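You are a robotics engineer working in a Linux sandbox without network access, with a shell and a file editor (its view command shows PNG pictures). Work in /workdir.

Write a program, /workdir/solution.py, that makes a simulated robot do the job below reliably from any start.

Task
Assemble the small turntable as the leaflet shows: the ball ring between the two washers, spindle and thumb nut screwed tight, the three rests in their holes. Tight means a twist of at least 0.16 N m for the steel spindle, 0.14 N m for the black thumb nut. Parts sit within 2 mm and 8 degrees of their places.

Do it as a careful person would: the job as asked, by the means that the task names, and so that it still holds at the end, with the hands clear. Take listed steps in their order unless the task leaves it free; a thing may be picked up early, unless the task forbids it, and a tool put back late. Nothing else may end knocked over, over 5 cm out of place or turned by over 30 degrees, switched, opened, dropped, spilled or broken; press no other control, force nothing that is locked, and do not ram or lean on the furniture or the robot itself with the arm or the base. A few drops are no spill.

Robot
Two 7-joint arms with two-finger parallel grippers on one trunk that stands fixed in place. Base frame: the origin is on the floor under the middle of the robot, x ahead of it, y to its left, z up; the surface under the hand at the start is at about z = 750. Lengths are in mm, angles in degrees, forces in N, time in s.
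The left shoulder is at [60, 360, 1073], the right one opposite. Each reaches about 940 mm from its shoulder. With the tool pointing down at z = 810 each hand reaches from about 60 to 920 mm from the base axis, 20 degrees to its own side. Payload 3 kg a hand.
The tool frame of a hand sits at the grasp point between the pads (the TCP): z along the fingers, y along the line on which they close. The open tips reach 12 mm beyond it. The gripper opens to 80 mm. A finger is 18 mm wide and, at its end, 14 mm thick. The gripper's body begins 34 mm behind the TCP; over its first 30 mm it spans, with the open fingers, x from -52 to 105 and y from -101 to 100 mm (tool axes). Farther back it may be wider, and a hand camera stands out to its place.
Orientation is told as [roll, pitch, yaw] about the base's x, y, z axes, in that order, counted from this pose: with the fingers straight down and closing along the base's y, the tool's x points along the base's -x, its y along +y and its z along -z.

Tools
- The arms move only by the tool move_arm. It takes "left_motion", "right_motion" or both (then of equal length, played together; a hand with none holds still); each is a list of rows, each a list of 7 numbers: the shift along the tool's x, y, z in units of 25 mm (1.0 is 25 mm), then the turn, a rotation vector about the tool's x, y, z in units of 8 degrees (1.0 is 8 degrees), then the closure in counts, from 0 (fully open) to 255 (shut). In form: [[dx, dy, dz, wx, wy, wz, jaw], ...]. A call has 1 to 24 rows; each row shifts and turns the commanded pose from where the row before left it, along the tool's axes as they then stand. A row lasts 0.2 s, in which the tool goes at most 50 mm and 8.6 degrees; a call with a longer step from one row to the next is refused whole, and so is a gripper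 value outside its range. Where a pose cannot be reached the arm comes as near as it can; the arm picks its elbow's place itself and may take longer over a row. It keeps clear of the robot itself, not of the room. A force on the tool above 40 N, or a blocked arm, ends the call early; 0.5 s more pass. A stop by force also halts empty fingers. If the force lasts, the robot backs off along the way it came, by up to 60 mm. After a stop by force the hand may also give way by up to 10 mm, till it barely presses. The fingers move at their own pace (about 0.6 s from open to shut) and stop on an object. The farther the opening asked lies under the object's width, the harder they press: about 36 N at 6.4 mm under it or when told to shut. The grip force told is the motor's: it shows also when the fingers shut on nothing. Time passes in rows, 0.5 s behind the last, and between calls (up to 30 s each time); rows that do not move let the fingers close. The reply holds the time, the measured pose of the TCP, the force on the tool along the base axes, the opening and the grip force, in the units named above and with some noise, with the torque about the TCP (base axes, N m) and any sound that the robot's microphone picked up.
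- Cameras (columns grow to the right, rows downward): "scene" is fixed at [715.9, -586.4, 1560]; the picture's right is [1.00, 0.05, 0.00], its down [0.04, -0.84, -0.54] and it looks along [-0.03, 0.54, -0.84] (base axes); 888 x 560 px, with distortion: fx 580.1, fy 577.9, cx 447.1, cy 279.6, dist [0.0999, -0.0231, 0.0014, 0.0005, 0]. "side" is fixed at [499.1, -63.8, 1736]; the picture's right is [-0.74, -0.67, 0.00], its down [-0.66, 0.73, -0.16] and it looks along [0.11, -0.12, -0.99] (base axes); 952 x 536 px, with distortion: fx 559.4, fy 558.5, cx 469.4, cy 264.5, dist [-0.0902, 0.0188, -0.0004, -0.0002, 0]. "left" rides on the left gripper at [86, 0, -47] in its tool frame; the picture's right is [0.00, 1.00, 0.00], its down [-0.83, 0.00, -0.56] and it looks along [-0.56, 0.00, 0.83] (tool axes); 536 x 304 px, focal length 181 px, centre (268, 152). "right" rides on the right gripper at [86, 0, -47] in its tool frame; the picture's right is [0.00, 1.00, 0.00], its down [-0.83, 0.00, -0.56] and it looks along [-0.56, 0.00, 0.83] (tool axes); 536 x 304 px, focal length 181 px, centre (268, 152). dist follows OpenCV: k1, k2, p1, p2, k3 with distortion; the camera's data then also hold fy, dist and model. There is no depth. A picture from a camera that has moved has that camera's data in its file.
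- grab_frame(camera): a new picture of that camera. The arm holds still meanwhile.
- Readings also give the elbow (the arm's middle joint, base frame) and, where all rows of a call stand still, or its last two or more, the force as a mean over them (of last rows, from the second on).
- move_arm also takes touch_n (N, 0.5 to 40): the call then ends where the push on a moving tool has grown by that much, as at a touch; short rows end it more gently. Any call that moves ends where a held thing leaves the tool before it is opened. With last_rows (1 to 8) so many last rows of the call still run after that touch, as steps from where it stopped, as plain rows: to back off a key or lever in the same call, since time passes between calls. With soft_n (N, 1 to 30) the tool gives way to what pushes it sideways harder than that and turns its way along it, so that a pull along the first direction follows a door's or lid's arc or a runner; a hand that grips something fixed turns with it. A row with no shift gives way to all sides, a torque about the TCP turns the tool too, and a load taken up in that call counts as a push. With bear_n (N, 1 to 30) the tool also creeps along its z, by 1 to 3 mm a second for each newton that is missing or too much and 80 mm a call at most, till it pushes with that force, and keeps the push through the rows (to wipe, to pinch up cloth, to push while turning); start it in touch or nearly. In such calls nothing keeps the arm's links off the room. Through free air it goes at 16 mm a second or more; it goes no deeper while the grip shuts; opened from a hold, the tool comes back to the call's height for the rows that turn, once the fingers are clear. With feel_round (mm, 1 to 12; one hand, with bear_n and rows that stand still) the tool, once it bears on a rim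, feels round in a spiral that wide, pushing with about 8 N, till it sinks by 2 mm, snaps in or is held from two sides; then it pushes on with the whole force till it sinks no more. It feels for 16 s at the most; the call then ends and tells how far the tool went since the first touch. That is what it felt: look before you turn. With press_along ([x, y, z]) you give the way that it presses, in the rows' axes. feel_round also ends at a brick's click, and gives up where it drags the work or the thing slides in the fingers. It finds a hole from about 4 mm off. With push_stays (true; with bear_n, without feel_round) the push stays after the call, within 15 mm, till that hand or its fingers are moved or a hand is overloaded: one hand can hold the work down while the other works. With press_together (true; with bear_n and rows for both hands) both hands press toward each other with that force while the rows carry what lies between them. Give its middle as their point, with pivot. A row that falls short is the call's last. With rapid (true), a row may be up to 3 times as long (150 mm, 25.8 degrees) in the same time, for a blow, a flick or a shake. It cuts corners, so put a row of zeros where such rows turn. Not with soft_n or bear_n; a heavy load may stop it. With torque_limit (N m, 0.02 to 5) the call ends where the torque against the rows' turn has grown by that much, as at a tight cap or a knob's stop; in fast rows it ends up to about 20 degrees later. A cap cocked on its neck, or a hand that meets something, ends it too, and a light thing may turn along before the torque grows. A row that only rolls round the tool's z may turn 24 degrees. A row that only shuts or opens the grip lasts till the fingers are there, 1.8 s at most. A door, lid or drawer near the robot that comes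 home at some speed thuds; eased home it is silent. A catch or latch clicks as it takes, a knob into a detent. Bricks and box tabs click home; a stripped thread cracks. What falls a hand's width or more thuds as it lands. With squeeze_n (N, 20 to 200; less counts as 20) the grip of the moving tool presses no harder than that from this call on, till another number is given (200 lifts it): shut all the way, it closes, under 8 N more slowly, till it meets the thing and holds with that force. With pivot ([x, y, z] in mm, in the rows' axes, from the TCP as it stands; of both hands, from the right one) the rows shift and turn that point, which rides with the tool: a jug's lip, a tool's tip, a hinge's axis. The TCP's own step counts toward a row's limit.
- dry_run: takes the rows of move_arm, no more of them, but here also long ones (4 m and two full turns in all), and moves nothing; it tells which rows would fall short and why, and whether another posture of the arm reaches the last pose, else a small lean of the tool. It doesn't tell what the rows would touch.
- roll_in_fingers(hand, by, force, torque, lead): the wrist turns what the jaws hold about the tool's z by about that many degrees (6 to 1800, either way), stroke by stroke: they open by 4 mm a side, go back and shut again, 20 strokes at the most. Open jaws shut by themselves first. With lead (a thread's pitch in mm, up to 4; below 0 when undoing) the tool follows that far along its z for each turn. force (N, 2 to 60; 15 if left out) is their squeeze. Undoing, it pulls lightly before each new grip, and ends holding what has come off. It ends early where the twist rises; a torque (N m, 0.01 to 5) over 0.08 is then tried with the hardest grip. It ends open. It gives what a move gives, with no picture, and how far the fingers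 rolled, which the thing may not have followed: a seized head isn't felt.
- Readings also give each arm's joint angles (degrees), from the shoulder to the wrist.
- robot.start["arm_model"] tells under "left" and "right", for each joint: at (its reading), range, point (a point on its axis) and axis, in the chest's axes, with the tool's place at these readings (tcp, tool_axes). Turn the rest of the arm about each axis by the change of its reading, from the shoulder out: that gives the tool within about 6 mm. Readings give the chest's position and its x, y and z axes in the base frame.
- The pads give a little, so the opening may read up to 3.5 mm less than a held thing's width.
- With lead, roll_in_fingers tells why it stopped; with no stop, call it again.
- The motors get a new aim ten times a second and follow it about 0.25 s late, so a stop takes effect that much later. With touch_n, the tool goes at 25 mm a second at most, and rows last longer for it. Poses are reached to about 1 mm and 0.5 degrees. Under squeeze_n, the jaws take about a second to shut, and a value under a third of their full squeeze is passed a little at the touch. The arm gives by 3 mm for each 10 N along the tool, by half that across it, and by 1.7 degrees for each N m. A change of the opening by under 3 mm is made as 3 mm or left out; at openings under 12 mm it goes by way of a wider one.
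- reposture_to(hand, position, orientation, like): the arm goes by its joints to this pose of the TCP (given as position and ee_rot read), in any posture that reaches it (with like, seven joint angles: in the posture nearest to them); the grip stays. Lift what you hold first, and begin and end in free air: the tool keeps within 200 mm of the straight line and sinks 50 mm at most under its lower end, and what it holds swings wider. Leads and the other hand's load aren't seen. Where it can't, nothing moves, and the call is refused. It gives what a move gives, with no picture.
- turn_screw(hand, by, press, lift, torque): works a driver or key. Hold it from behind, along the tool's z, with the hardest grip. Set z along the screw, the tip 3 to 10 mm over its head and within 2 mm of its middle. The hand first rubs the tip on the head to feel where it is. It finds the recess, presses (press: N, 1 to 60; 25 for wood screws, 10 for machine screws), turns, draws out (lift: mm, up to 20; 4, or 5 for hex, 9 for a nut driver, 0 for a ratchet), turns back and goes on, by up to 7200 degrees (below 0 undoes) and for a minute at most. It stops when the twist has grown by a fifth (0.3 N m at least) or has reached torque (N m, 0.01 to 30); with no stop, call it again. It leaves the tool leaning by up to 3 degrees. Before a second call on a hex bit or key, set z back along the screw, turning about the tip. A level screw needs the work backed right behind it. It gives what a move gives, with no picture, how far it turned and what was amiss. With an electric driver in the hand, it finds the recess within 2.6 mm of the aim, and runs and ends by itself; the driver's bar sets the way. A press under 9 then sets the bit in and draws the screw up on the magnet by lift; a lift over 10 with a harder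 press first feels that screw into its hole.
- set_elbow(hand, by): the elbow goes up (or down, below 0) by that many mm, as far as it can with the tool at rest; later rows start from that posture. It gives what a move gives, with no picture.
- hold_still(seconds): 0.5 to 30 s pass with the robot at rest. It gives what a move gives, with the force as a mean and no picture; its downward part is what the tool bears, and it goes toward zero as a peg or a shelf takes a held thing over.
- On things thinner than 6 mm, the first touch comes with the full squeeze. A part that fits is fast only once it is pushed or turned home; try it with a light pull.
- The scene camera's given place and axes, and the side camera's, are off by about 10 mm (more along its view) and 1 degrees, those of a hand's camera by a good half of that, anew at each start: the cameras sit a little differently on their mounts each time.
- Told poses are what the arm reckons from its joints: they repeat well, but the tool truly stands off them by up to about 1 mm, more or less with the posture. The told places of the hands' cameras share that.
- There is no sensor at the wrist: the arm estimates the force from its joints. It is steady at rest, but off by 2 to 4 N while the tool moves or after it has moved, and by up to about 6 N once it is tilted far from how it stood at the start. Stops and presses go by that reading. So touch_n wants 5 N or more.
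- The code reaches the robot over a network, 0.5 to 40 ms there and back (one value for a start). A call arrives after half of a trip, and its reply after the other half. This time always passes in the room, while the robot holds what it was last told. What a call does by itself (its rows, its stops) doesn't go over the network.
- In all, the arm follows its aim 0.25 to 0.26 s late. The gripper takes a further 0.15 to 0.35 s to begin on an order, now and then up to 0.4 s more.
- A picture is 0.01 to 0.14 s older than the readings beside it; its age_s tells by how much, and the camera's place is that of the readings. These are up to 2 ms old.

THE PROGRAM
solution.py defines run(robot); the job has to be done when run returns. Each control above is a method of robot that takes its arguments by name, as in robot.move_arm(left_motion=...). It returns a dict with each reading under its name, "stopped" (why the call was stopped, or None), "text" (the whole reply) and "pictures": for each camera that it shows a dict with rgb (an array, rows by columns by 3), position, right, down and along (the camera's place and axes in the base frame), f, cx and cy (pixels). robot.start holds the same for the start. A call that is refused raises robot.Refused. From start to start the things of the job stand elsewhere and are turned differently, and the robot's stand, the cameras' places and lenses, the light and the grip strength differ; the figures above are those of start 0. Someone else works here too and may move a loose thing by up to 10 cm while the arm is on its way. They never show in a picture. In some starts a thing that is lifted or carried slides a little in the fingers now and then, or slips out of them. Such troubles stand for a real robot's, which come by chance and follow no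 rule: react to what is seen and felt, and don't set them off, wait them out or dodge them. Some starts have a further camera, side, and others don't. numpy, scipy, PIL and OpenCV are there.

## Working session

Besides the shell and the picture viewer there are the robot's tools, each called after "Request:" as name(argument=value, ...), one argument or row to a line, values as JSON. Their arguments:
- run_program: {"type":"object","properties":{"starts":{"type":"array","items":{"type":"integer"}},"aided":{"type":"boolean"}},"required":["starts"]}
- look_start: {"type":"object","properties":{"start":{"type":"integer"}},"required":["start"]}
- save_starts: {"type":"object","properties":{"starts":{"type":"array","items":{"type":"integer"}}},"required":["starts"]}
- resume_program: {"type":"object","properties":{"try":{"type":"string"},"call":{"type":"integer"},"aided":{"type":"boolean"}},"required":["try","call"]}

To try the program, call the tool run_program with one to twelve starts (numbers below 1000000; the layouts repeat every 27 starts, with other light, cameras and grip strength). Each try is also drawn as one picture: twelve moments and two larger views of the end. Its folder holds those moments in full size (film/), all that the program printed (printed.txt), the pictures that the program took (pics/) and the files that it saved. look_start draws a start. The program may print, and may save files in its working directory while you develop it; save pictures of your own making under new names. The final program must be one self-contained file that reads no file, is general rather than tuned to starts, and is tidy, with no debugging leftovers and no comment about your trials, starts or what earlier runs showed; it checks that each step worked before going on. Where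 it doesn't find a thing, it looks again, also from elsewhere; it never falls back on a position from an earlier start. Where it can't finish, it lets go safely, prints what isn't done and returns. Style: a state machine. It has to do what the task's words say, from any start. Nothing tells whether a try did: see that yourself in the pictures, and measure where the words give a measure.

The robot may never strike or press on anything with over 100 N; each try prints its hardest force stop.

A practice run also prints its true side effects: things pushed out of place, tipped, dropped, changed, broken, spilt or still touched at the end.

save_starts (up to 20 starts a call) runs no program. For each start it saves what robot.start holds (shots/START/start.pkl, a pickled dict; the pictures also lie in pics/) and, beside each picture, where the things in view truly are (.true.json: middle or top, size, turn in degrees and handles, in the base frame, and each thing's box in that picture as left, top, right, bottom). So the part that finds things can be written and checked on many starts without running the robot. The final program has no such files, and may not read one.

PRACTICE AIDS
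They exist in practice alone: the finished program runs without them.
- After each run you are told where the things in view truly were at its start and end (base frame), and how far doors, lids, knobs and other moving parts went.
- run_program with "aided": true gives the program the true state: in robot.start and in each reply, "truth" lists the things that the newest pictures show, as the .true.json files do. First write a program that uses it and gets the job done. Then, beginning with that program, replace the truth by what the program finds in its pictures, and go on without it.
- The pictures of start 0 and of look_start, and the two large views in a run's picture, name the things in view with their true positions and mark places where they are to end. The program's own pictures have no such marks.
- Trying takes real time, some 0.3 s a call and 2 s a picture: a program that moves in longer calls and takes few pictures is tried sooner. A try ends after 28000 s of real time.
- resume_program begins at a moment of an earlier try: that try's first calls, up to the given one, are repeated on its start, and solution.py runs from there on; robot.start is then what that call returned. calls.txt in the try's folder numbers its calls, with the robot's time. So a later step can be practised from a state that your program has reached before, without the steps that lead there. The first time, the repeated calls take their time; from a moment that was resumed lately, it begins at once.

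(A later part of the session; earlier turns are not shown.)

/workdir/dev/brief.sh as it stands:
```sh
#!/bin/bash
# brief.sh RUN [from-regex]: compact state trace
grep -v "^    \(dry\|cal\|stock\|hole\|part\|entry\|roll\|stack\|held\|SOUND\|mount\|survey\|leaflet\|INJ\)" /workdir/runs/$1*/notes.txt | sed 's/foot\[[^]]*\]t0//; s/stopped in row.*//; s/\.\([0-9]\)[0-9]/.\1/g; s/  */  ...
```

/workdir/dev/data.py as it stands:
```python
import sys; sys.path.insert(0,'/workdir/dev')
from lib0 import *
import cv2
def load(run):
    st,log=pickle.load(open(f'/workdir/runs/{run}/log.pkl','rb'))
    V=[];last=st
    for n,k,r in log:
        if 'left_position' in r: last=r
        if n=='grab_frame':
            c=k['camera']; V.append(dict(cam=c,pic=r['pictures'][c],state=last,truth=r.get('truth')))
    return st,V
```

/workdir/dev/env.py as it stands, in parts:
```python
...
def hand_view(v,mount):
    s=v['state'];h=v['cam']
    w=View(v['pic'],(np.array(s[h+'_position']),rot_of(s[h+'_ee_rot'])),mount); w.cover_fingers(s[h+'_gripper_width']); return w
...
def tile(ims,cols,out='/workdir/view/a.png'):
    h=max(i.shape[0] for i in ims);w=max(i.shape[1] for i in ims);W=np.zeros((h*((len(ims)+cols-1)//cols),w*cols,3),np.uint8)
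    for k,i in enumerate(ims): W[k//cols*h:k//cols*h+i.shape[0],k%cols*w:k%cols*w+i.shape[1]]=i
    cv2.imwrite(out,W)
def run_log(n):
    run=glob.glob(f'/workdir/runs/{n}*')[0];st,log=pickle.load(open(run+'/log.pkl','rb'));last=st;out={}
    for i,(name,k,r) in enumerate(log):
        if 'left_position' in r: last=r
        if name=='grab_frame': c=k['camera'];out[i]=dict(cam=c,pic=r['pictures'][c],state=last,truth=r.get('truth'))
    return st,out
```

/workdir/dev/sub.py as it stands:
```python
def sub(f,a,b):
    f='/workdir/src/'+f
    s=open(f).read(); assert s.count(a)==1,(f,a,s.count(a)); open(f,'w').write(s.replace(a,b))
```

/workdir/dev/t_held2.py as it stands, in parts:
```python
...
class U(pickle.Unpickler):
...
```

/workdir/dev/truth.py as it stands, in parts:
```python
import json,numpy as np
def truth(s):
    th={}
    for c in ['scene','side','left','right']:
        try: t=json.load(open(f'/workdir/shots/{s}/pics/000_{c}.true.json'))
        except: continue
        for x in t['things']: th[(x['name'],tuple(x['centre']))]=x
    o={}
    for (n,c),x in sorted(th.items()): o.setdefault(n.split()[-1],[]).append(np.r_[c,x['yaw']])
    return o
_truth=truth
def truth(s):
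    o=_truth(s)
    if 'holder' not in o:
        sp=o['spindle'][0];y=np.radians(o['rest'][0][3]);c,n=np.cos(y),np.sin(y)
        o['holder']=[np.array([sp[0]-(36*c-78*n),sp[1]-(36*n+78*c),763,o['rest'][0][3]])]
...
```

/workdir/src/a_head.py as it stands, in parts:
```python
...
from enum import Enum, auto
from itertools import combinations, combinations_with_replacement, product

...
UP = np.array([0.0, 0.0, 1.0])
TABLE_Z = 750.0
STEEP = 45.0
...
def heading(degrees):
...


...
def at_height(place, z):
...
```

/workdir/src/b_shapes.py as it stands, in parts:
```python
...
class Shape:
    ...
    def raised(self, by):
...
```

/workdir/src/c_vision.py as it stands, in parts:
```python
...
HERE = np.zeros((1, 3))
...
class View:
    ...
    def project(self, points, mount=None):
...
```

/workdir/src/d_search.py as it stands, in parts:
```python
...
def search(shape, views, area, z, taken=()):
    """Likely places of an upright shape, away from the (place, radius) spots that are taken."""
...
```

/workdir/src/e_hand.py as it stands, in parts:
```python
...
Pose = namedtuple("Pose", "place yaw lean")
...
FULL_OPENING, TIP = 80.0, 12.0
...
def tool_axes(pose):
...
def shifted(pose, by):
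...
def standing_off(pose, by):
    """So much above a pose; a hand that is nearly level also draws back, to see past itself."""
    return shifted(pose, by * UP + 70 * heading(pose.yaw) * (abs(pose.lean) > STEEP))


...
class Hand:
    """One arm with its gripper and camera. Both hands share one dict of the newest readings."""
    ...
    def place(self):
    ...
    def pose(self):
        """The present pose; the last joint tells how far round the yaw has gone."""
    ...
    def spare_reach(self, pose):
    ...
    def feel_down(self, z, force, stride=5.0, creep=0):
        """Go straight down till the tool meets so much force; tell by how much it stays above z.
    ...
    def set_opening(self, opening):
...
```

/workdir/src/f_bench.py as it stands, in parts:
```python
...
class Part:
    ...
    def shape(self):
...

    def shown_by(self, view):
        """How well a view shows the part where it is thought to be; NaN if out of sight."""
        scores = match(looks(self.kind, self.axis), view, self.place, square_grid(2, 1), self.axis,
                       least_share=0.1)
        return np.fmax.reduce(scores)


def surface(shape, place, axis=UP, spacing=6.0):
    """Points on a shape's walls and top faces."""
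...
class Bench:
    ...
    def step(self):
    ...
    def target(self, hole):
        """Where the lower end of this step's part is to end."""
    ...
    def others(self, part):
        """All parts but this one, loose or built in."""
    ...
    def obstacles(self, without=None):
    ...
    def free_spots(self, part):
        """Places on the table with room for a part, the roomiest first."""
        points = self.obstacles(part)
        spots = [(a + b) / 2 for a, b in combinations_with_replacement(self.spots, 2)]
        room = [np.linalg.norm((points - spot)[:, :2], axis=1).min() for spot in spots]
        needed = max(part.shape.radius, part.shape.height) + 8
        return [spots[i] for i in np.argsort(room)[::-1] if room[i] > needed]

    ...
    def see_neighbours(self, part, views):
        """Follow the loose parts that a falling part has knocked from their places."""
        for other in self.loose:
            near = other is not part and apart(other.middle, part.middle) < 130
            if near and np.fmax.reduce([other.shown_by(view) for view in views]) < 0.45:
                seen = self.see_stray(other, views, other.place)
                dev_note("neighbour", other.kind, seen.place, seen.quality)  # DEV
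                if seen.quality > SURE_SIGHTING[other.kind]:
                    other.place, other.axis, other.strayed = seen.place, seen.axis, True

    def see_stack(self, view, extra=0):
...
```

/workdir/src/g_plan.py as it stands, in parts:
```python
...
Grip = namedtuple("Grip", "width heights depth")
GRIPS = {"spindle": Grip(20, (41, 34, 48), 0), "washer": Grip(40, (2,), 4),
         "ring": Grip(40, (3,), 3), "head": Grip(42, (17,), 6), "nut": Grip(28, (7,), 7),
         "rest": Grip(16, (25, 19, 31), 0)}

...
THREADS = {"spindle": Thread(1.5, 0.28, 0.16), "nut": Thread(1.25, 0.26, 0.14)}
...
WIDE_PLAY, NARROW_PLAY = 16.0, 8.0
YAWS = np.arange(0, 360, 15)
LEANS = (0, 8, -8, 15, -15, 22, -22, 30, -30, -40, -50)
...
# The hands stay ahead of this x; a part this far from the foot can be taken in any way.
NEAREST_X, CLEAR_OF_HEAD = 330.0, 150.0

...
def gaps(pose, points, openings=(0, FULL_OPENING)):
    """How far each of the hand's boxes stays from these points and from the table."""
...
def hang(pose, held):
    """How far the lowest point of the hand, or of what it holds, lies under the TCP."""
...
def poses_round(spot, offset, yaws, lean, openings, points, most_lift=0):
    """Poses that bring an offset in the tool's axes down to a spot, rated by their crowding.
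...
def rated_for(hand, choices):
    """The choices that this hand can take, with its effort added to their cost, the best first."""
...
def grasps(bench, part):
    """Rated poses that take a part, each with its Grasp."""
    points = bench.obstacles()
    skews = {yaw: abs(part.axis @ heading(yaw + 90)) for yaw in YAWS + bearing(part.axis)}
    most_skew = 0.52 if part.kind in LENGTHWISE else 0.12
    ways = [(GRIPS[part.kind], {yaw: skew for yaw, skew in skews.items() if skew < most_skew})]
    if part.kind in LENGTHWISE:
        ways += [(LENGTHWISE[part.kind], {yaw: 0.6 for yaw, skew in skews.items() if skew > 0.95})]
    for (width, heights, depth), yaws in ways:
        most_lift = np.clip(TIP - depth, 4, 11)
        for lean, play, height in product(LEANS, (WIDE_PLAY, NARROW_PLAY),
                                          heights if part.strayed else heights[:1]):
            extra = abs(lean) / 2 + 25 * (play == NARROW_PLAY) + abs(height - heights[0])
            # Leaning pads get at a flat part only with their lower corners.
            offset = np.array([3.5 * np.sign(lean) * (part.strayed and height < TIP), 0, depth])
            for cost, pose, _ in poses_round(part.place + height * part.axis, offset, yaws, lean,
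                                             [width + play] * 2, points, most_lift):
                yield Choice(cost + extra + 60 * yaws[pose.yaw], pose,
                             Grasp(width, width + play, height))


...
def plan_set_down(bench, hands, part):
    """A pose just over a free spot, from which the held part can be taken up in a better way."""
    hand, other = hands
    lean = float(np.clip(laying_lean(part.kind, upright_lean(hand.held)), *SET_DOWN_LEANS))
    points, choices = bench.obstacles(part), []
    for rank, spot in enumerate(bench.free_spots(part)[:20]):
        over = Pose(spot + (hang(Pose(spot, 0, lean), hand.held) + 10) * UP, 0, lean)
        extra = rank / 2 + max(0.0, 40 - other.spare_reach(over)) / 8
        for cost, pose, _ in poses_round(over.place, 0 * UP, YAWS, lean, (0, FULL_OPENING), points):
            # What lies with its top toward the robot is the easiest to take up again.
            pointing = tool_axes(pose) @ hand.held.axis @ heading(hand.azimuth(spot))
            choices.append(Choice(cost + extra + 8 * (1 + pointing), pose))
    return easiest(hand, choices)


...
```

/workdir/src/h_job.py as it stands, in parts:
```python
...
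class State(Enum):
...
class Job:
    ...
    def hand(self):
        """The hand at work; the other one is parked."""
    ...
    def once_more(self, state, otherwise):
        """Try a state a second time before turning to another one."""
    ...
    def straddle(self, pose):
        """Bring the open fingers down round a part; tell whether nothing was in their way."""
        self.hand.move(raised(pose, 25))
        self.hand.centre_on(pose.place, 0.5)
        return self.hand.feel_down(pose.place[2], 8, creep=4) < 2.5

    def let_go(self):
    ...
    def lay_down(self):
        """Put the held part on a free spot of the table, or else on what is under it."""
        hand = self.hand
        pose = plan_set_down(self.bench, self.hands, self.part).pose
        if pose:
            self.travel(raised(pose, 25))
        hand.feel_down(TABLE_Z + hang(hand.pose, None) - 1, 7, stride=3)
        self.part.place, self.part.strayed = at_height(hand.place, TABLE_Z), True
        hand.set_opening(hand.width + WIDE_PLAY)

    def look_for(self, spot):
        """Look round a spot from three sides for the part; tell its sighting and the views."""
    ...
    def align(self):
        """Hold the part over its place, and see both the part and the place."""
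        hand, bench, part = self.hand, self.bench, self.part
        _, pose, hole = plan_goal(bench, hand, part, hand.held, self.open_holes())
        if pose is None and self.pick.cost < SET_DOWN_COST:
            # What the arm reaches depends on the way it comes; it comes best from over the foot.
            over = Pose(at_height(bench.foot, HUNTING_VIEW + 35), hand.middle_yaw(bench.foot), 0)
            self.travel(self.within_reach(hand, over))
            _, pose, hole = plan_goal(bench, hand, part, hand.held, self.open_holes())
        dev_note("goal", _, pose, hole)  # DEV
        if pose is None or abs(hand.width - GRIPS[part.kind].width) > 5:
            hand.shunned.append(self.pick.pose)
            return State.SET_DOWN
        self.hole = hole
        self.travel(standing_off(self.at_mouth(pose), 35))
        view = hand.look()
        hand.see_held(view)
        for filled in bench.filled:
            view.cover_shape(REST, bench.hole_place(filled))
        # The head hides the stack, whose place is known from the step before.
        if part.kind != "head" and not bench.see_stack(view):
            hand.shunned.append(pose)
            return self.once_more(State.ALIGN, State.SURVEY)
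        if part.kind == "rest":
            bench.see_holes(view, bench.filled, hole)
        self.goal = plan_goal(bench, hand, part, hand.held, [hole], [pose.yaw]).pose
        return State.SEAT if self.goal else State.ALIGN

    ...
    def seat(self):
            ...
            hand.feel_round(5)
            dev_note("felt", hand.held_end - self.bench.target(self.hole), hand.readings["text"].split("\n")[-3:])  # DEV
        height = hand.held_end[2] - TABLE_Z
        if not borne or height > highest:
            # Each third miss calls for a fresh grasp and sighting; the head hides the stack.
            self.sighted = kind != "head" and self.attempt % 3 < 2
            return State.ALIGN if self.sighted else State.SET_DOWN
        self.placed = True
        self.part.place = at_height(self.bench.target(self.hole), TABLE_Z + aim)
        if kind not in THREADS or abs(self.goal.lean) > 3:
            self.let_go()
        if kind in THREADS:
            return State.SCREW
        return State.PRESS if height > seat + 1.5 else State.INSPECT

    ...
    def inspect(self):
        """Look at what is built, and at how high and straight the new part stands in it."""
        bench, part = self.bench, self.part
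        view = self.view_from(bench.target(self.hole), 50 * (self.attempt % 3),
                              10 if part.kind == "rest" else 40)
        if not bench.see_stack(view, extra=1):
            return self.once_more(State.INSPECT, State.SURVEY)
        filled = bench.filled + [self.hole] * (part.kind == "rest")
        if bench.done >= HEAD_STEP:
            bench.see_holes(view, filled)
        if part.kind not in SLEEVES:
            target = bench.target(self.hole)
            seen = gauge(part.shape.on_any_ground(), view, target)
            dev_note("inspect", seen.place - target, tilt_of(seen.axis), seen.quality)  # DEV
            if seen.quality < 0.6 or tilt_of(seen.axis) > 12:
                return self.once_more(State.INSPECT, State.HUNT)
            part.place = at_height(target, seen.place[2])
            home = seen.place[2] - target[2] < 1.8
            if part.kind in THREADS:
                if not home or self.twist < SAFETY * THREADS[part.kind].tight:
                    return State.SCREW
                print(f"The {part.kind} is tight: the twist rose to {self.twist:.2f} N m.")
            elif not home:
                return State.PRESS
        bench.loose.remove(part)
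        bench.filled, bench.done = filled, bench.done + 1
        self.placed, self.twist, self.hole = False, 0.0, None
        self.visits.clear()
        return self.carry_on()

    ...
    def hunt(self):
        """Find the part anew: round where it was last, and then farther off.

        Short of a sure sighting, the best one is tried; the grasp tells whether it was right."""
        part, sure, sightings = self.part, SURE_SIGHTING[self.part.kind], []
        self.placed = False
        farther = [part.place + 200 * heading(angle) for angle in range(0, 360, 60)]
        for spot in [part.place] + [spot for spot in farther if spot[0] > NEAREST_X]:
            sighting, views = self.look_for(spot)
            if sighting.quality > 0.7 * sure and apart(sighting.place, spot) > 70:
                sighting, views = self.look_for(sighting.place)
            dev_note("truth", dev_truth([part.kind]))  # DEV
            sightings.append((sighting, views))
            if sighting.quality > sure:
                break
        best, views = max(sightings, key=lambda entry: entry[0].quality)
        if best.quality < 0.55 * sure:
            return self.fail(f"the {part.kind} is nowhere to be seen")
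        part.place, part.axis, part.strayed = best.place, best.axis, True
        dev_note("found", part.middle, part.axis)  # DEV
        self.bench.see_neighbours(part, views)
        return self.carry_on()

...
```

```bash
cd /workdir && grep -H "nut \(SEAT\|INSPECT\).*t1[0-9][0-9]" runs/*/notes.txt | sed 's/foot\[[^]]*\]t0//' | awk '{print $1,$5,$6,$7,$8}' | awk -F'[:/]' '{k=$2} k!=p{print} {p=k}'; echo; grep -H -A1 "nut HUNT" runs/*/notes.txt >/dev/null; grep -H "truth nut" runs/*/notes.txt | awk -F'[:/]' '{k=$2} k!=p{print} {p=k}' | sed 's/notes.txt: *truth//'; python - <<'EOF'
import pickle,glob
st,log=pickle.load(open('/workdir/runs/049_start3007/log.pkl','rb'))
for i in range(456,468):
    n,k,r=log[i];print(i,n,r.get('right_position'),r.get('right_force'),[l[:150] for l in r['text'].split('\n') if not l.startswith(('left','right','chest','clock'))])
EOF
```

```text
runs/049_start3007/notes.txt:#456 SEAT nut[673, 89, 884]t180

runs/022_start7/ nut[530, 22, 755]t0
runs/029_start4/ nut[549, -120, 755]t0
runs/032_start11/ nut[463, 40, 755]t0
runs/035_start14/ nut[412, -72, 755]t0
runs/035_start24/ nut[592, -69, 824]t0
runs/042_start2005/ nut[462, -32, 755]t0
runs/042_start2006/ nut[620, 99, 824]t0
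runs/049_start3004/ nut[539, -32, 755]t0
runs/049_start3006/ nut[622, 33, 755]t0
runs/049_start3007/ nut[607, -35, 755]t180
runs/049_start3009/ nut[620, 3, 755]t0
runs/049_start3010/ nut[709, 18, 824]t0
456 move_arm [673.7, 89.3, 880.3] [-0.3, -0.7, -0.8] []
457 move_arm [673.3, 88.4, 860.1] [0.5, -1.0, -0.2] []
458 move_arm [672.9, 89.0, 859.8] [-1.0, -0.7, -0.2] []
459 move_arm [672.8, 88.9, 860.2] [-0.1, -2.2, -0.9] []
460 move_arm [673.0, 88.6, 860.2] [-1.1, -0.7, -0.6] []
461 move_arm [673.3, 88.5, 851.2] [-1.2, -2.1, 0.9] ["stopped in row 7 (right hand): the force on the tool changed by as much as was asked; the commanded pose now lies on the row's line, as far along as t"]
462 roll_in_fingers [672.1, 89.6, 850.4] [-0.3, -1.1, -0.2] ['fingers rolled: 850.0', 'strokes: 6']
463 move_arm [672.1, 89.7, 850.4] [-0.4, -1.1, -0.3] []
464 move_arm [673.6, 88.2, 850.2] [-0.5, 0.9, -0.3] []
465 move_arm [673.3, 88.2, 850.1] [-0.4, -0.9, -1.1] []
466 move_arm [673.2, 88.4, 853.1] [1.3, -0.3, -1.0] []
467 roll_in_fingers [672.3, 88.6, 853.0] [-1.0, -1.6, -0.7] ['fingers rolled: 850.0', 'strokes: 6']
```

```bash
cd /workdir && cat > dev/t_crop.py <<'EOF'
exec(open('/workdir/dev/env.py').read())
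ims=[];name=sys.argv[1];half=int(sys.argv[2])
for a in sys.argv[3:]:
    run,*calls=a.split(',');st,V=run_log(run)
    for call in calls:
        k=min(k for k in V if k>=int(call));v=V[k];w=hand_view(v,np.zeros(6))
        t=[t for t in v['truth'] if t['name'].endswith(name)]
        if not t: continue
        print(run,k,t[0]['centre'],t[0]['tilt']);p=np.clip(w.project(np.array(t[0]['centre'],float)).astype(int),half,[536-half,304-half])
        ims.append(cv2.resize(np.asarray(v['pic']['rgb'])[p[1]-half:p[1]+half,p[0]-half:p[0]+half,::-1],(260,260),interpolation=cv2.INTER_CUBIC))
tile(ims,6)
EOF
python dev/t_crop.py nut 28 049_start3007,407,437,440,442,445,486
```

```text
049_start3007 410 [571.0, -111.0, 755.0] 0
049_start3007 438 [607.0, -35.0, 755.0] 180
049_start3007 440 [607.0, -35.0, 755.0] 180
049_start3007 442 [607.0, -35.0, 755.0] 180
049_start3007 448 [607.0, -35.0, 755.0] 180
049_start3007 488 [673.0, 88.0, 840.0] 180
```

View /workdir/view/a.png

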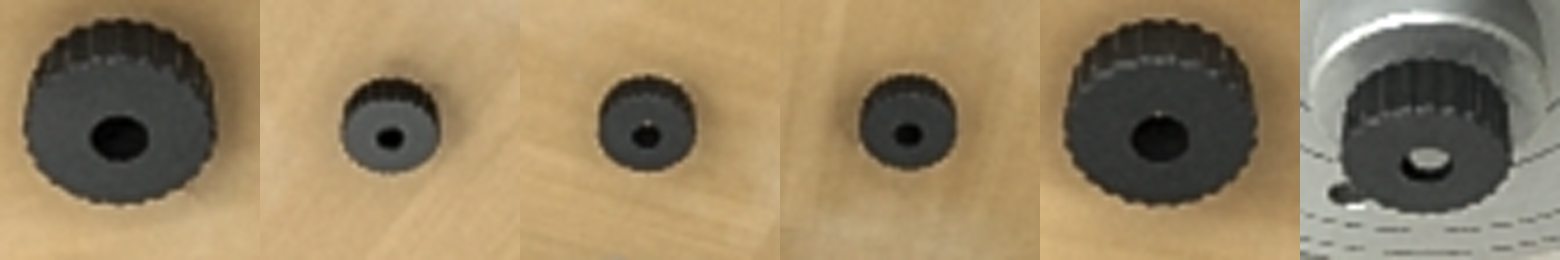

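```bash
cd /workdir && W=130 dev/brief.sh 049_start3005 | grep -v "^ hunt\|^ truth" | awk '/ring RECOVER/{p=1} p' | head -44; echo; W=150 dev/brief.sh 049_start3006 | grep -v "^ hunt\|^ truth" | tail -12; grep -n "BLOCKED" -B3 -A2 runs/049_start3005/notes.txt | cut -c1-300 | head -20
```

```text
#383 t1071 2 ring RECOVER 
 DROPPED [689. 107.6 898.3] None
#384 t1072 2 ring PRESS 
 press -3.9 24.1 [ 0.3 0.4 -3.9 ] None
#390 t1084 2 ring HUNT 
 found [759.3 58.8 763.2 ] [-0.4 0.3 0.8]
#405 t1128 2 ring PLAN ring[760, 59, 763]t149
 plan inf None None
 slide [0. 0. 0.]
#407 t1148 2 ring HUNT 
 found [759.1 59.1 763.5] [-0.4 0.3 0.8]
#413 t1161 2 ring PLAN ring[760, 59, 763]t149
 plan inf None None
 slide [0. 0. 0.]
#415 t1182 2 ring HUNT 
 found [759.6 58.7 763.2] [-0.3 0.3 0.8]
#421 t1196 2 ring PLAN ring[760, 59, 763]t149
 plan inf None None
 slide [0. 0. 0.]
#422 t1214 2 ring HUNT 
 found [759.5 58.8 763.1 ] [-0.3 0.3 0.8]
#428 t1227 2 ring PLAN ring[760, 59, 763]t149
 plan inf None None
 slide [0. 0. 0.]
#430 t1248 2 ring HUNT 
 found [759.1 59.1 763.5] [-0.4 0.3 0.8]
#436 t1262 2 ring PLAN ring[760, 59, 763]t149
 plan inf None None
 slide [0. 0. 0.]
#438 t1284 2 ring HUNT 
 found [759.6 58.9 763.3] [-0.3 0.3 0.8]
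#444 t1297 2 ring PLAN ring[760, 59, 763]t149
 plan inf None None
 slide [0. 0. 0.]
#445 t1317 2 ring HUNT 
 found [759.6 58.8 763. ] [-0.3 0.3 0.8]
#451 t1330 2 ring PLAN ring[760, 59, 763]t149
 plan inf None None
 slide [0. 0. 0.]
#453 t1350 2 ring HUNT 
 found [759.2 59.1 763.6] [-0.4 0.3 0.8]
#459 t1363 2 ring PLAN ring[760, 59, 763]t149
 plan inf None None
 slide [0. 0. 0.]

 found [831.8 99.9 758.0] [ 0.1 -0.9 -0. ]
#747 t2042 8 rest PLAN rest[716, 98, 830]t0 rest[630, 106, 830]t0 rest[831, 100, 758]t90
 plan inf None None
 slide [0. 0. 0.]
#749 t2062 8 rest HUNT 
 found [831.6 100.0 757.7] [ 0.1 -0.9 -0. ]
#756 t2083 8 rest PLAN rest[716, 98, 830]t0 rest[630, 106, 830]t0 rest[831, 100, 758]t90
 plan inf None None
 slide [0. 0. 0.]
#758 t2104 8 rest HUNT 
 found [831.7 100.0 758.0] [ 0.1 -0.9 -0. ]
#765 t2126 8 rest GIVE_UP rest[716, 98, 830]t0 rest[630, 106, 830]t0 rest[831, 100, 758]t90
```

```bash
cd /workdir && cat > dev/t_spots.py <<'EOF'
exec(open('/workdir/dev/t_held2.py').read().split("if __name__")[0])
def job_at(run,call):
    run=glob.glob(f'/workdir/runs/{run}*')[0];st,log=pickle.load(open(run+'/log.pkl','rb'));snaps=pickle.load(open(run+'/snaps.pkl','rb'));base=min(snaps)
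    rd=dict(st)
    for n,k,r in log[:call-base]:
        if 'left_position' in r: rd.update(r)
    u=U(io.BytesIO(snaps[call][1]));u.readings=rd;return u.load()
if __name__=='__main__':
  for run in sorted(glob.glob('/workdir/runs/049*')+glob.glob('/workdir/runs/042*')):
    n=int(re.search(r'#(\d+) \S+ 0 spindle APPROACH',open(run+'/notes.txt').read())[1]);job=job_at(run.split('/')[-1],n);b=job.bench
    part=[p for p in b.loose if p.kind=='spindle'][0];pts=b.obstacles(part)
    out=[]
    for shares in((.5,),(.25,.5,.75)):
        spots=[a+s*(c-a) for a,c in combinations_with_replacement(b.spots,2) for s in shares]
        room=np.array([np.linalg.norm((pts-s)[:,:2],axis=1).min() for s in spots]);out.append(np.round(np.sort(room)[::-1][:5]))
    print(run[-13:],*out)
EOF
python dev/t_spots.py
```

```text
042_start1090 [66. 62. 43. 39. 37.] [66. 62. 55. 45. 43.]
042_start2001 [97. 89. 72. 71. 49.] [97. 89. 72. 71. 49.]
042_start2002 [65. 57. 42. 40. 40.] [74. 68. 68. 65. 64.]
042_start2003 [78. 75. 48. 46. 42.] [78. 75. 61. 58. 48.]
042_start2004 [97. 96. 89. 72. 69.] [97. 96. 89. 72. 69.]
042_start2005 [46. 43. 42. 42. 40.] [57. 56. 46. 43. 42.]
042_start2006 [64. 63. 46. 45. 33.] [72. 64. 63. 62. 57.]
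042_start2007 [63. 52. 51. 50. 34.] [63. 57. 52. 51. 50.]
049_start3001 [68. 58. 45. 40. 39.] [75. 68. 68. 68. 65.]
049_start3002 [78. 75. 48. 46. 41.] [78. 75. 62. 58. 49.]
049_start3003 [94. 93. 85. 73. 71.] [94. 93. 85. 73. 71.]
049_start3004 [46. 41. 40. 39. 39.] [58. 54. 46. 42. 41.]
049_start3005 [67. 65. 46. 45. 33.] [72. 67. 65. 62. 57.]
049_start3006 [64. 52. 51. 51. 34.] [64. 57. 52. 51. 51.]
049_start3007 [63. 60. 42. 38. 37.] [63. 60. 54. 47. 42.]
049_start3008 [89. 73. 54. 52. 51.] [89. 73. 72. 67. 56.]
049_start3009 [63. 59. 57. 57. 55.] [64. 63. 62. 61. 59.]
049_start3010 [51. 41. 40. 40. 34.] [55. 51. 49. 45. 41.]
```

```bash
cd /workdir && cat > dev/t_why.py <<'EOF'
exec(open('/workdir/dev/t_spots.py').read().split("if __name__==")[0])
Hand.reaches=lambda self,pose: True
for a in sys.argv[1:]:
    run,call=a.split(',');job=job_at(run,int(call));b=job.bench
    part=[p for p in b.loose if p.strayed and p.kind==b.step.kind][0];t0=time.time()
    G=list(grasps(b,part));print(a,part.kind,part.middle,part.axis,len(G),'t %.0f'%(time.time()-t0))
    print('  ',sorted({(int(c.pose.yaw)%360,c.pose.lean,c.detail.width) for c in G})[:14])
    for h in job.hands:
        R=rated_for(h,G);print('  ',h.side,len(R),[(round(c.cost),int(c.pose.yaw),c.pose.lean) for c in R[:3]],'best spare',max([round(h.spare_reach(c.pose)) for c in G],default=None))
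EOF
python dev/t_why.py 049_start3005,405 049_start3006,747 046,34
```

```text
049_start3005,405 ring [759.31  58.81 763.2 ] [-0.42  0.33  0.85] 0 t 0
   []
   left 0 [] best spare None
   right 0 [] best spare None
049_start3006,747 rest [831.89  99.96 758.03] [ 0.14 -0.99 -0.  ] 0 t 6
   []
   right 0 [] best spare None
   left 0 [] best spare None
046,34 spindle [869.32 -80.34 774.11] [ 0.32 -0.71 -0.63] 3 t 4
   [(114, 22, 20), (295, -40, 20), (295, -22, 20)]
   right 0 [] best spare -80
   left 0 [] best spare -202
```

```bash
cd /workdir && python - <<'EOF'
exec(open('dev/sub.py').read())
sub('e_hand.py','''    return shifted(pose, by * UP + 70 * heading(pose.yaw) * (abs(pose.lean) > STEEP))
''','''    back = 1.2 * abs(pose.lean) * (abs(pose.lean) > STEEP)
    return shifted(pose, by * UP + back * heading(pose.yaw))
''')
sub('h_job.py','''            return self.once_more(State.ALIGN, State.SURVEY)
''','''            return (State.ALIGN, State.SURVEY, State.ALIGN, State.SET_DOWN)[self.attempt % 4]
''')
sub('f_bench.py','''        """Places on the table with room for a part, the roomiest first."""
        points = self.obstacles(part)
        spots = [(a + b) / 2 for a, b in combinations_with_replacement(self.spots, 2)]
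        room = [np.linalg.norm((points - spot)[:, :2], axis=1).min() for spot in spots]
        needed = max(part.shape.radius, part.shape.height) + 8
''','''        """Places on the table with room for a part's middle, the roomiest first.

        They lie between the places where things stood, and so are sure to be on the table."""
        points = self.obstacles(part)
        spots = self.spots + [a + share * (b - a) for a, b in combinations(self.spots, 2)
                              for share in (0.25, 0.5, 0.75)]
        room = [np.linalg.norm((points - spot)[:, :2], axis=1).min() for spot in spots]
        needed = np.hypot(part.shape.radius, part.shape.height / 2) + 6
''')
sub('a_head.py','combinations, combinations_with_replacement, product','combinations, product')
sub('g_plan.py','''    for rank, spot in enumerate(bench.free_spots(part)[:20]):
        over = Pose(spot + (hang(Pose(spot, 0, lean), hand.held) + 10) * UP, 0, lean)
        extra = rank / 2 + max(0.0, 40 - other.spare_reach(over)) / 8
        for cost, pose, _ in poses_round(over.place, 0 * UP, YAWS, lean, (0, FULL_OPENING), points):
''','''    middle = hand.held.offset + part.shape.height / 2 * hand.held.axis
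    level = Pose(HERE[0], 0, lean)
    height = hang(level, hand.held) + tool_axes(level)[2] @ middle + 10
    for rank, spot in enumerate(bench.free_spots(part)[:20]):
        over = Pose(spot + height * UP, 0, lean)
        extra = rank / 2 + max(0.0, 40 - other.spare_reach(over)) / 8
        for cost, pose, _ in poses_round(over.place, middle, YAWS, lean, (0, FULL_OPENING), points):
''')
sub('g_plan.py','''        for lean, play, height in product(LEANS, (WIDE_PLAY, NARROW_PLAY),
                                          heights if part.strayed else heights[:1]):
            extra = abs(lean) / 2 + 25 * (play == NARROW_PLAY) + abs(height - heights[0])
            # Leaning pads get at a flat part only with their lower corners.
            offset = np.array([3.5 * np.sign(lean) * (part.strayed and height < TIP), 0, depth])
''','''        flat = part.strayed and heights[0] < TIP
        for lean, play, height, aside in product(LEANS, (WIDE_PLAY, NARROW_PLAY),
                                                 heights if part.strayed else heights[:1],
                                                 (0, -6, 6) if flat else (0,)):
            extra = (abs(lean) / 2 + 25 * (play == NARROW_PLAY) + abs(height - heights[0])
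                     + 5 * abs(aside))
            # Leaning pads get at a flat part only with their lower corners.
            offset = np.array([aside or 3.5 * np.sign(lean) * flat, 0, depth])
''')
sub('g_plan.py','330.0, 150.0','330.0, 220.0')
sub('g_plan.py','"nut": Grip(28, (7,), 7),\n         "rest"','"nut": Grip(28, (5.5,), 8.5),\n         "rest"')
sub('h_job.py','''        return self.hand.feel_down(pose.place[2], 8, creep=4) < 2.5
''','''        before, left = np.inf, 25.0
        # A touch that does not come again at the same height was an error of the force reading.
        while 2.5 <= left < before - 3:
            before, left = left, self.hand.feel_down(pose.place[2], 8, creep=4)
        return left < 2.5
''')
sub('f_bench.py','''    def shown_by(self, view):''','''    def turn_over(self):
        self.place, self.axis = self.place + self.shape.height * self.axis, -self.axis

    def found_at(self, sighting):
        """Take up a sighting. The nut looks alike from both ends, so it keeps the sense it had."""
        reversed_ = self.kind == "nut" and sighting.axis @ self.axis < 0
        self.place, self.axis, self.strayed = sighting.place, sighting.axis, True
        if reversed_:
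            self.turn_over()

    def shown_by(self, view):''')
sub('f_bench.py','''                    other.place, other.axis, other.strayed = seen.place, seen.axis, True
''','''                    other.found_at(seen)
''')
sub('h_job.py','''        part.place, part.axis, part.strayed = best.place, best.axis, True
''','''        part.found_at(best)
''')
sub('h_job.py','''        self.part.place, self.part.strayed = at_height(hand.place, TABLE_Z), True
        hand.set_opening(hand.width + WIDE_PLAY)
''','''        self.part.place, self.part.strayed = at_height(hand.place, TABLE_Z), True
        self.part.axis = hand.axes @ hand.held.axis
        hand.set_opening(hand.width + WIDE_PLAY)
''')
sub('h_job.py','''            if part.kind in THREADS:
                if not home or''','''            if part.kind in THREADS:
                idling = home and not self.twist and self.visits[State.SCREW] > 1
                if idling and part.kind == "nut" and part.strayed:
                    print("The nut turns freely at its seat; it is tried the other way up.")
                    part.turn_over()
                    self.placed = False
                    self.visits.clear()
                    return State.PLAN
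                if not home or''')
sub('h_job.py','''        self.part.place = at_height(self.bench.target(self.hole), TABLE_Z + aim)
''','''        self.part.place, self.part.axis = at_height(self.bench.target(self.hole), TABLE_Z + aim), UP
''')
EOF
grep -n "def looks" -A6 src/b_shapes.py; awk 'length>100 && !/# DEV/' src/*.py; python dev/t_why.py 049_start3005,405; grep -n "^#51[0-9] " runs/049_start3007/notes.txt | cut -c1-60
```

```text
127:def looks(kind, axis):
128-    """The shape by which a part is known on any ground when its axis points this way."""
129-    if tilt_of(axis) > STEEP and kind in ON_ITS_SIDE:
130-        return ON_ITS_SIDE[kind].on_any_ground(0.6)
131-    return (HEAD_FROM_AFAR if kind == "head" else SHAPES[kind]).on_any_ground(0.8)
132-
133-
049_start3005,405 ring [759.31  58.81 763.2 ] [-0.42  0.33  0.85] 8 t 1
   [(141, 22, 40), (321, -40, 40), (321, -30, 40), (321, -22, 40)]
   left 0 [] best spare -47
   right 0 [] best spare -56
356:#519 t1784 5 nut INSPECT foot[673, 89, 767]t0 nut[673, 9
```

```bash
cd /workdir && cat > dev/t_why2.py <<'EOF'
exec(open('/workdir/dev/t_spots.py').read().split("if __name__==")[0])
job=job_at('049_start3005',405);b=job.bench;part=[p for p in b.loose if p.strayed and p.kind=='ring'][0]
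for yaw in(141,321):
  for lean in (0,8,-8,15,-15):
    for aside in(-6,6):
        pose=Pose(part.middle,yaw,lean);pose=shifted(pose,-tool_axes(pose)@[aside,0,3]);pose=raised(pose,5)
        print(yaw,lean,aside,*[np.round(gaps(pose,P,[56,56])).clip(0,30).astype(int) for P in(b.holder,b.leaflet,np.vstack([surface(p.shape,p.place,p.axis) for p in b.others(part)]))],[round(h.spare_reach(raised(pose,150))) for h in job.hands])
EOF
python dev/t_why2.py
```

```text
141 0 -6 [29 29 30 30  2 15  0 10] [17 30 30 30 10 30 10 30] [28 30 21 30 10 30 10 11] [25, -25]
141 0 6 [29 29 30 30  4 15  0 15] [17 30 30 30 10 30 10 30] [28 30 10 30 10 30 10 18] [36, -21]
141 8 -6 [23 23 30 30  2 13  0  7] [12 30 30 30  8 29  8 29] [22 30 29 30  8 29  8  9] [-5, -36]
141 8 6 [25 23 30 30  4 14  0 14] [14 30 30 30 10 30 10 30] [24 30 20 30 10 30 10 17] [6, -32]
141 -8 -6 [30 30 30 30  2 16  0 12] [17 30 30 30 10 30 10 30] [30 30 16 30 10 30 10 12] [53, -15]
141 -8 6 [30 30 30 30  3 16  0 15] [17 30 30 30  8 29  8 29] [23 30  4 30  8 29  8 19] [64, -12]
141 15 -6 [18 10 30 30  2 11  0  5] [11 25 30 30  7 26  7 26] [17 25 30 30  7 26  7  8] [-31, -46]
141 15 6 [21 13 30 30  4 14  0 13] [12 29 30 30 10 29 10 29] [20 29 28 30 10 29 10 15] [-21, -42]
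141 -15 -6 [30 30 30 30  2 17  0 15] [16 30 30 30 10 29 10 29] [29 30 10 30 10 29 10 14] [76, -7]
141 -15 6 [30 30 30 30  3 17  0 16] [15 30 30 30  7 26  7 26] [17 30  0 30  7 26  7 21] [87, -4]
321 0 -6 [29 30 28 30  0 15  4 15] [17 30 30 30 10 30 10 30] [28  0 30 30 10 18 10 30] [36, -21]
321 0 6 [29 30 28 30  0 10  2 15] [17 30 30 30 10 30 10 30] [28  0 30 30 10 11 10 30] [25, -25]
321 8 -6 [30 30 30 30  0 15  3 16] [17 30 30 30  8 29  8 29] [23  0 30 30  8 19  8 29] [64, -12]
321 8 6 [30 30 30 30  0 12  2 16] [17 30 30 30 10 30 10 30] [30  0 30 30 10 12 10 30] [53, -15]
321 -8 -6 [25 30 22 30  0 14  4 14] [14 30 30 30 10 30 10 30] [24  0 27 30 10 17 10 30] [6, -32]
321 -8 6 [23 30 22 30  0  7  2 13] [12 30 30 30  8 29  8 29] [22  0 27 30  8  9  8 29] [-5, -36]
321 15 -6 [30 25 30 30  0 16  3 17] [15 25 30 30  7 26  7 26] [17  0 30 30  7 21  7 26] [87, -4]
321 15 6 [30 29 30 30  0 15  2 17] [16 29 30 30 10 29 10 29] [29  0 30 30 10 14 10 29] [76, -7]
321 -15 -6 [21 30 17 30  0 13  4 14] [12 30 30 30 10 29 10 29] [20  0 24 30 10 15 10 29] [-21, -42]
321 -15 6 [18 30 17 30  0  5  2 11] [11 30 30 30  7 26  7 26] [17  0 24 30  7  8  7 26] [-31, -46]
```

```bash
cd /workdir; ls; ls dev old; wc -l src/*.py
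```

```text
dev
old
pics
runs
shots
solution.py
src
start0
view
dev:
an1.py
an2.py
an3.py
an4.py
b2.txt
bench_b2.pkl
bench_b3.pkl
bench_base.pkl
bench_joint.pkl
bench_single.pkl
brief.sh
build.py
calls.py
data.py
drops.py
env.py
ex1.py
ex2.py
ex3.py
ex4.py
ex5.py
ex6.py
ex7.py
ex8.py
ex9.py
geo.pkl
geo.py
geo2.py
hunts
lib0.py
mk_hunts.py
ov.py
sheet.py
slips.py
sub.py
t_al.py
t_bench.py
t_c2.py
t_c3.py
t_c4.py
t_c5.py
t_cal.py
t_case.py
t_cock.py
t_cover.py
t_crop.py
t_diag.py
t_fit.py
t_foot.py
t_h.py
t_held.py
t_held2.py
t_held3.py
t_hunt.py
t_insp.py
t_none.py
t_plan.py
t_show.py
t_spots.py
t_steep.py
t_survey.py
t_tone.py
t_why.py
t_why2.py
tap.py
truth.py
x_1090.py
x_drop.py
x_from.py
x_one.py
x_repark.py
x_slips.py
x_twist.py

old:
a_head.py
b_shapes.py
c_vision.py
d_search.py
e_hand.py
f_plan.py
f_plan_stale.py
final_a.py
g_job.py
src_b
   49 src/a_head.py
  144 src/b_shapes.py
  315 src/c_vision.py
  193 src/d_search.py
  254 src/e_hand.py
  203 src/f_bench.py
  253 src/g_plan.py
  590 src/h_job.py
 2001 total
```

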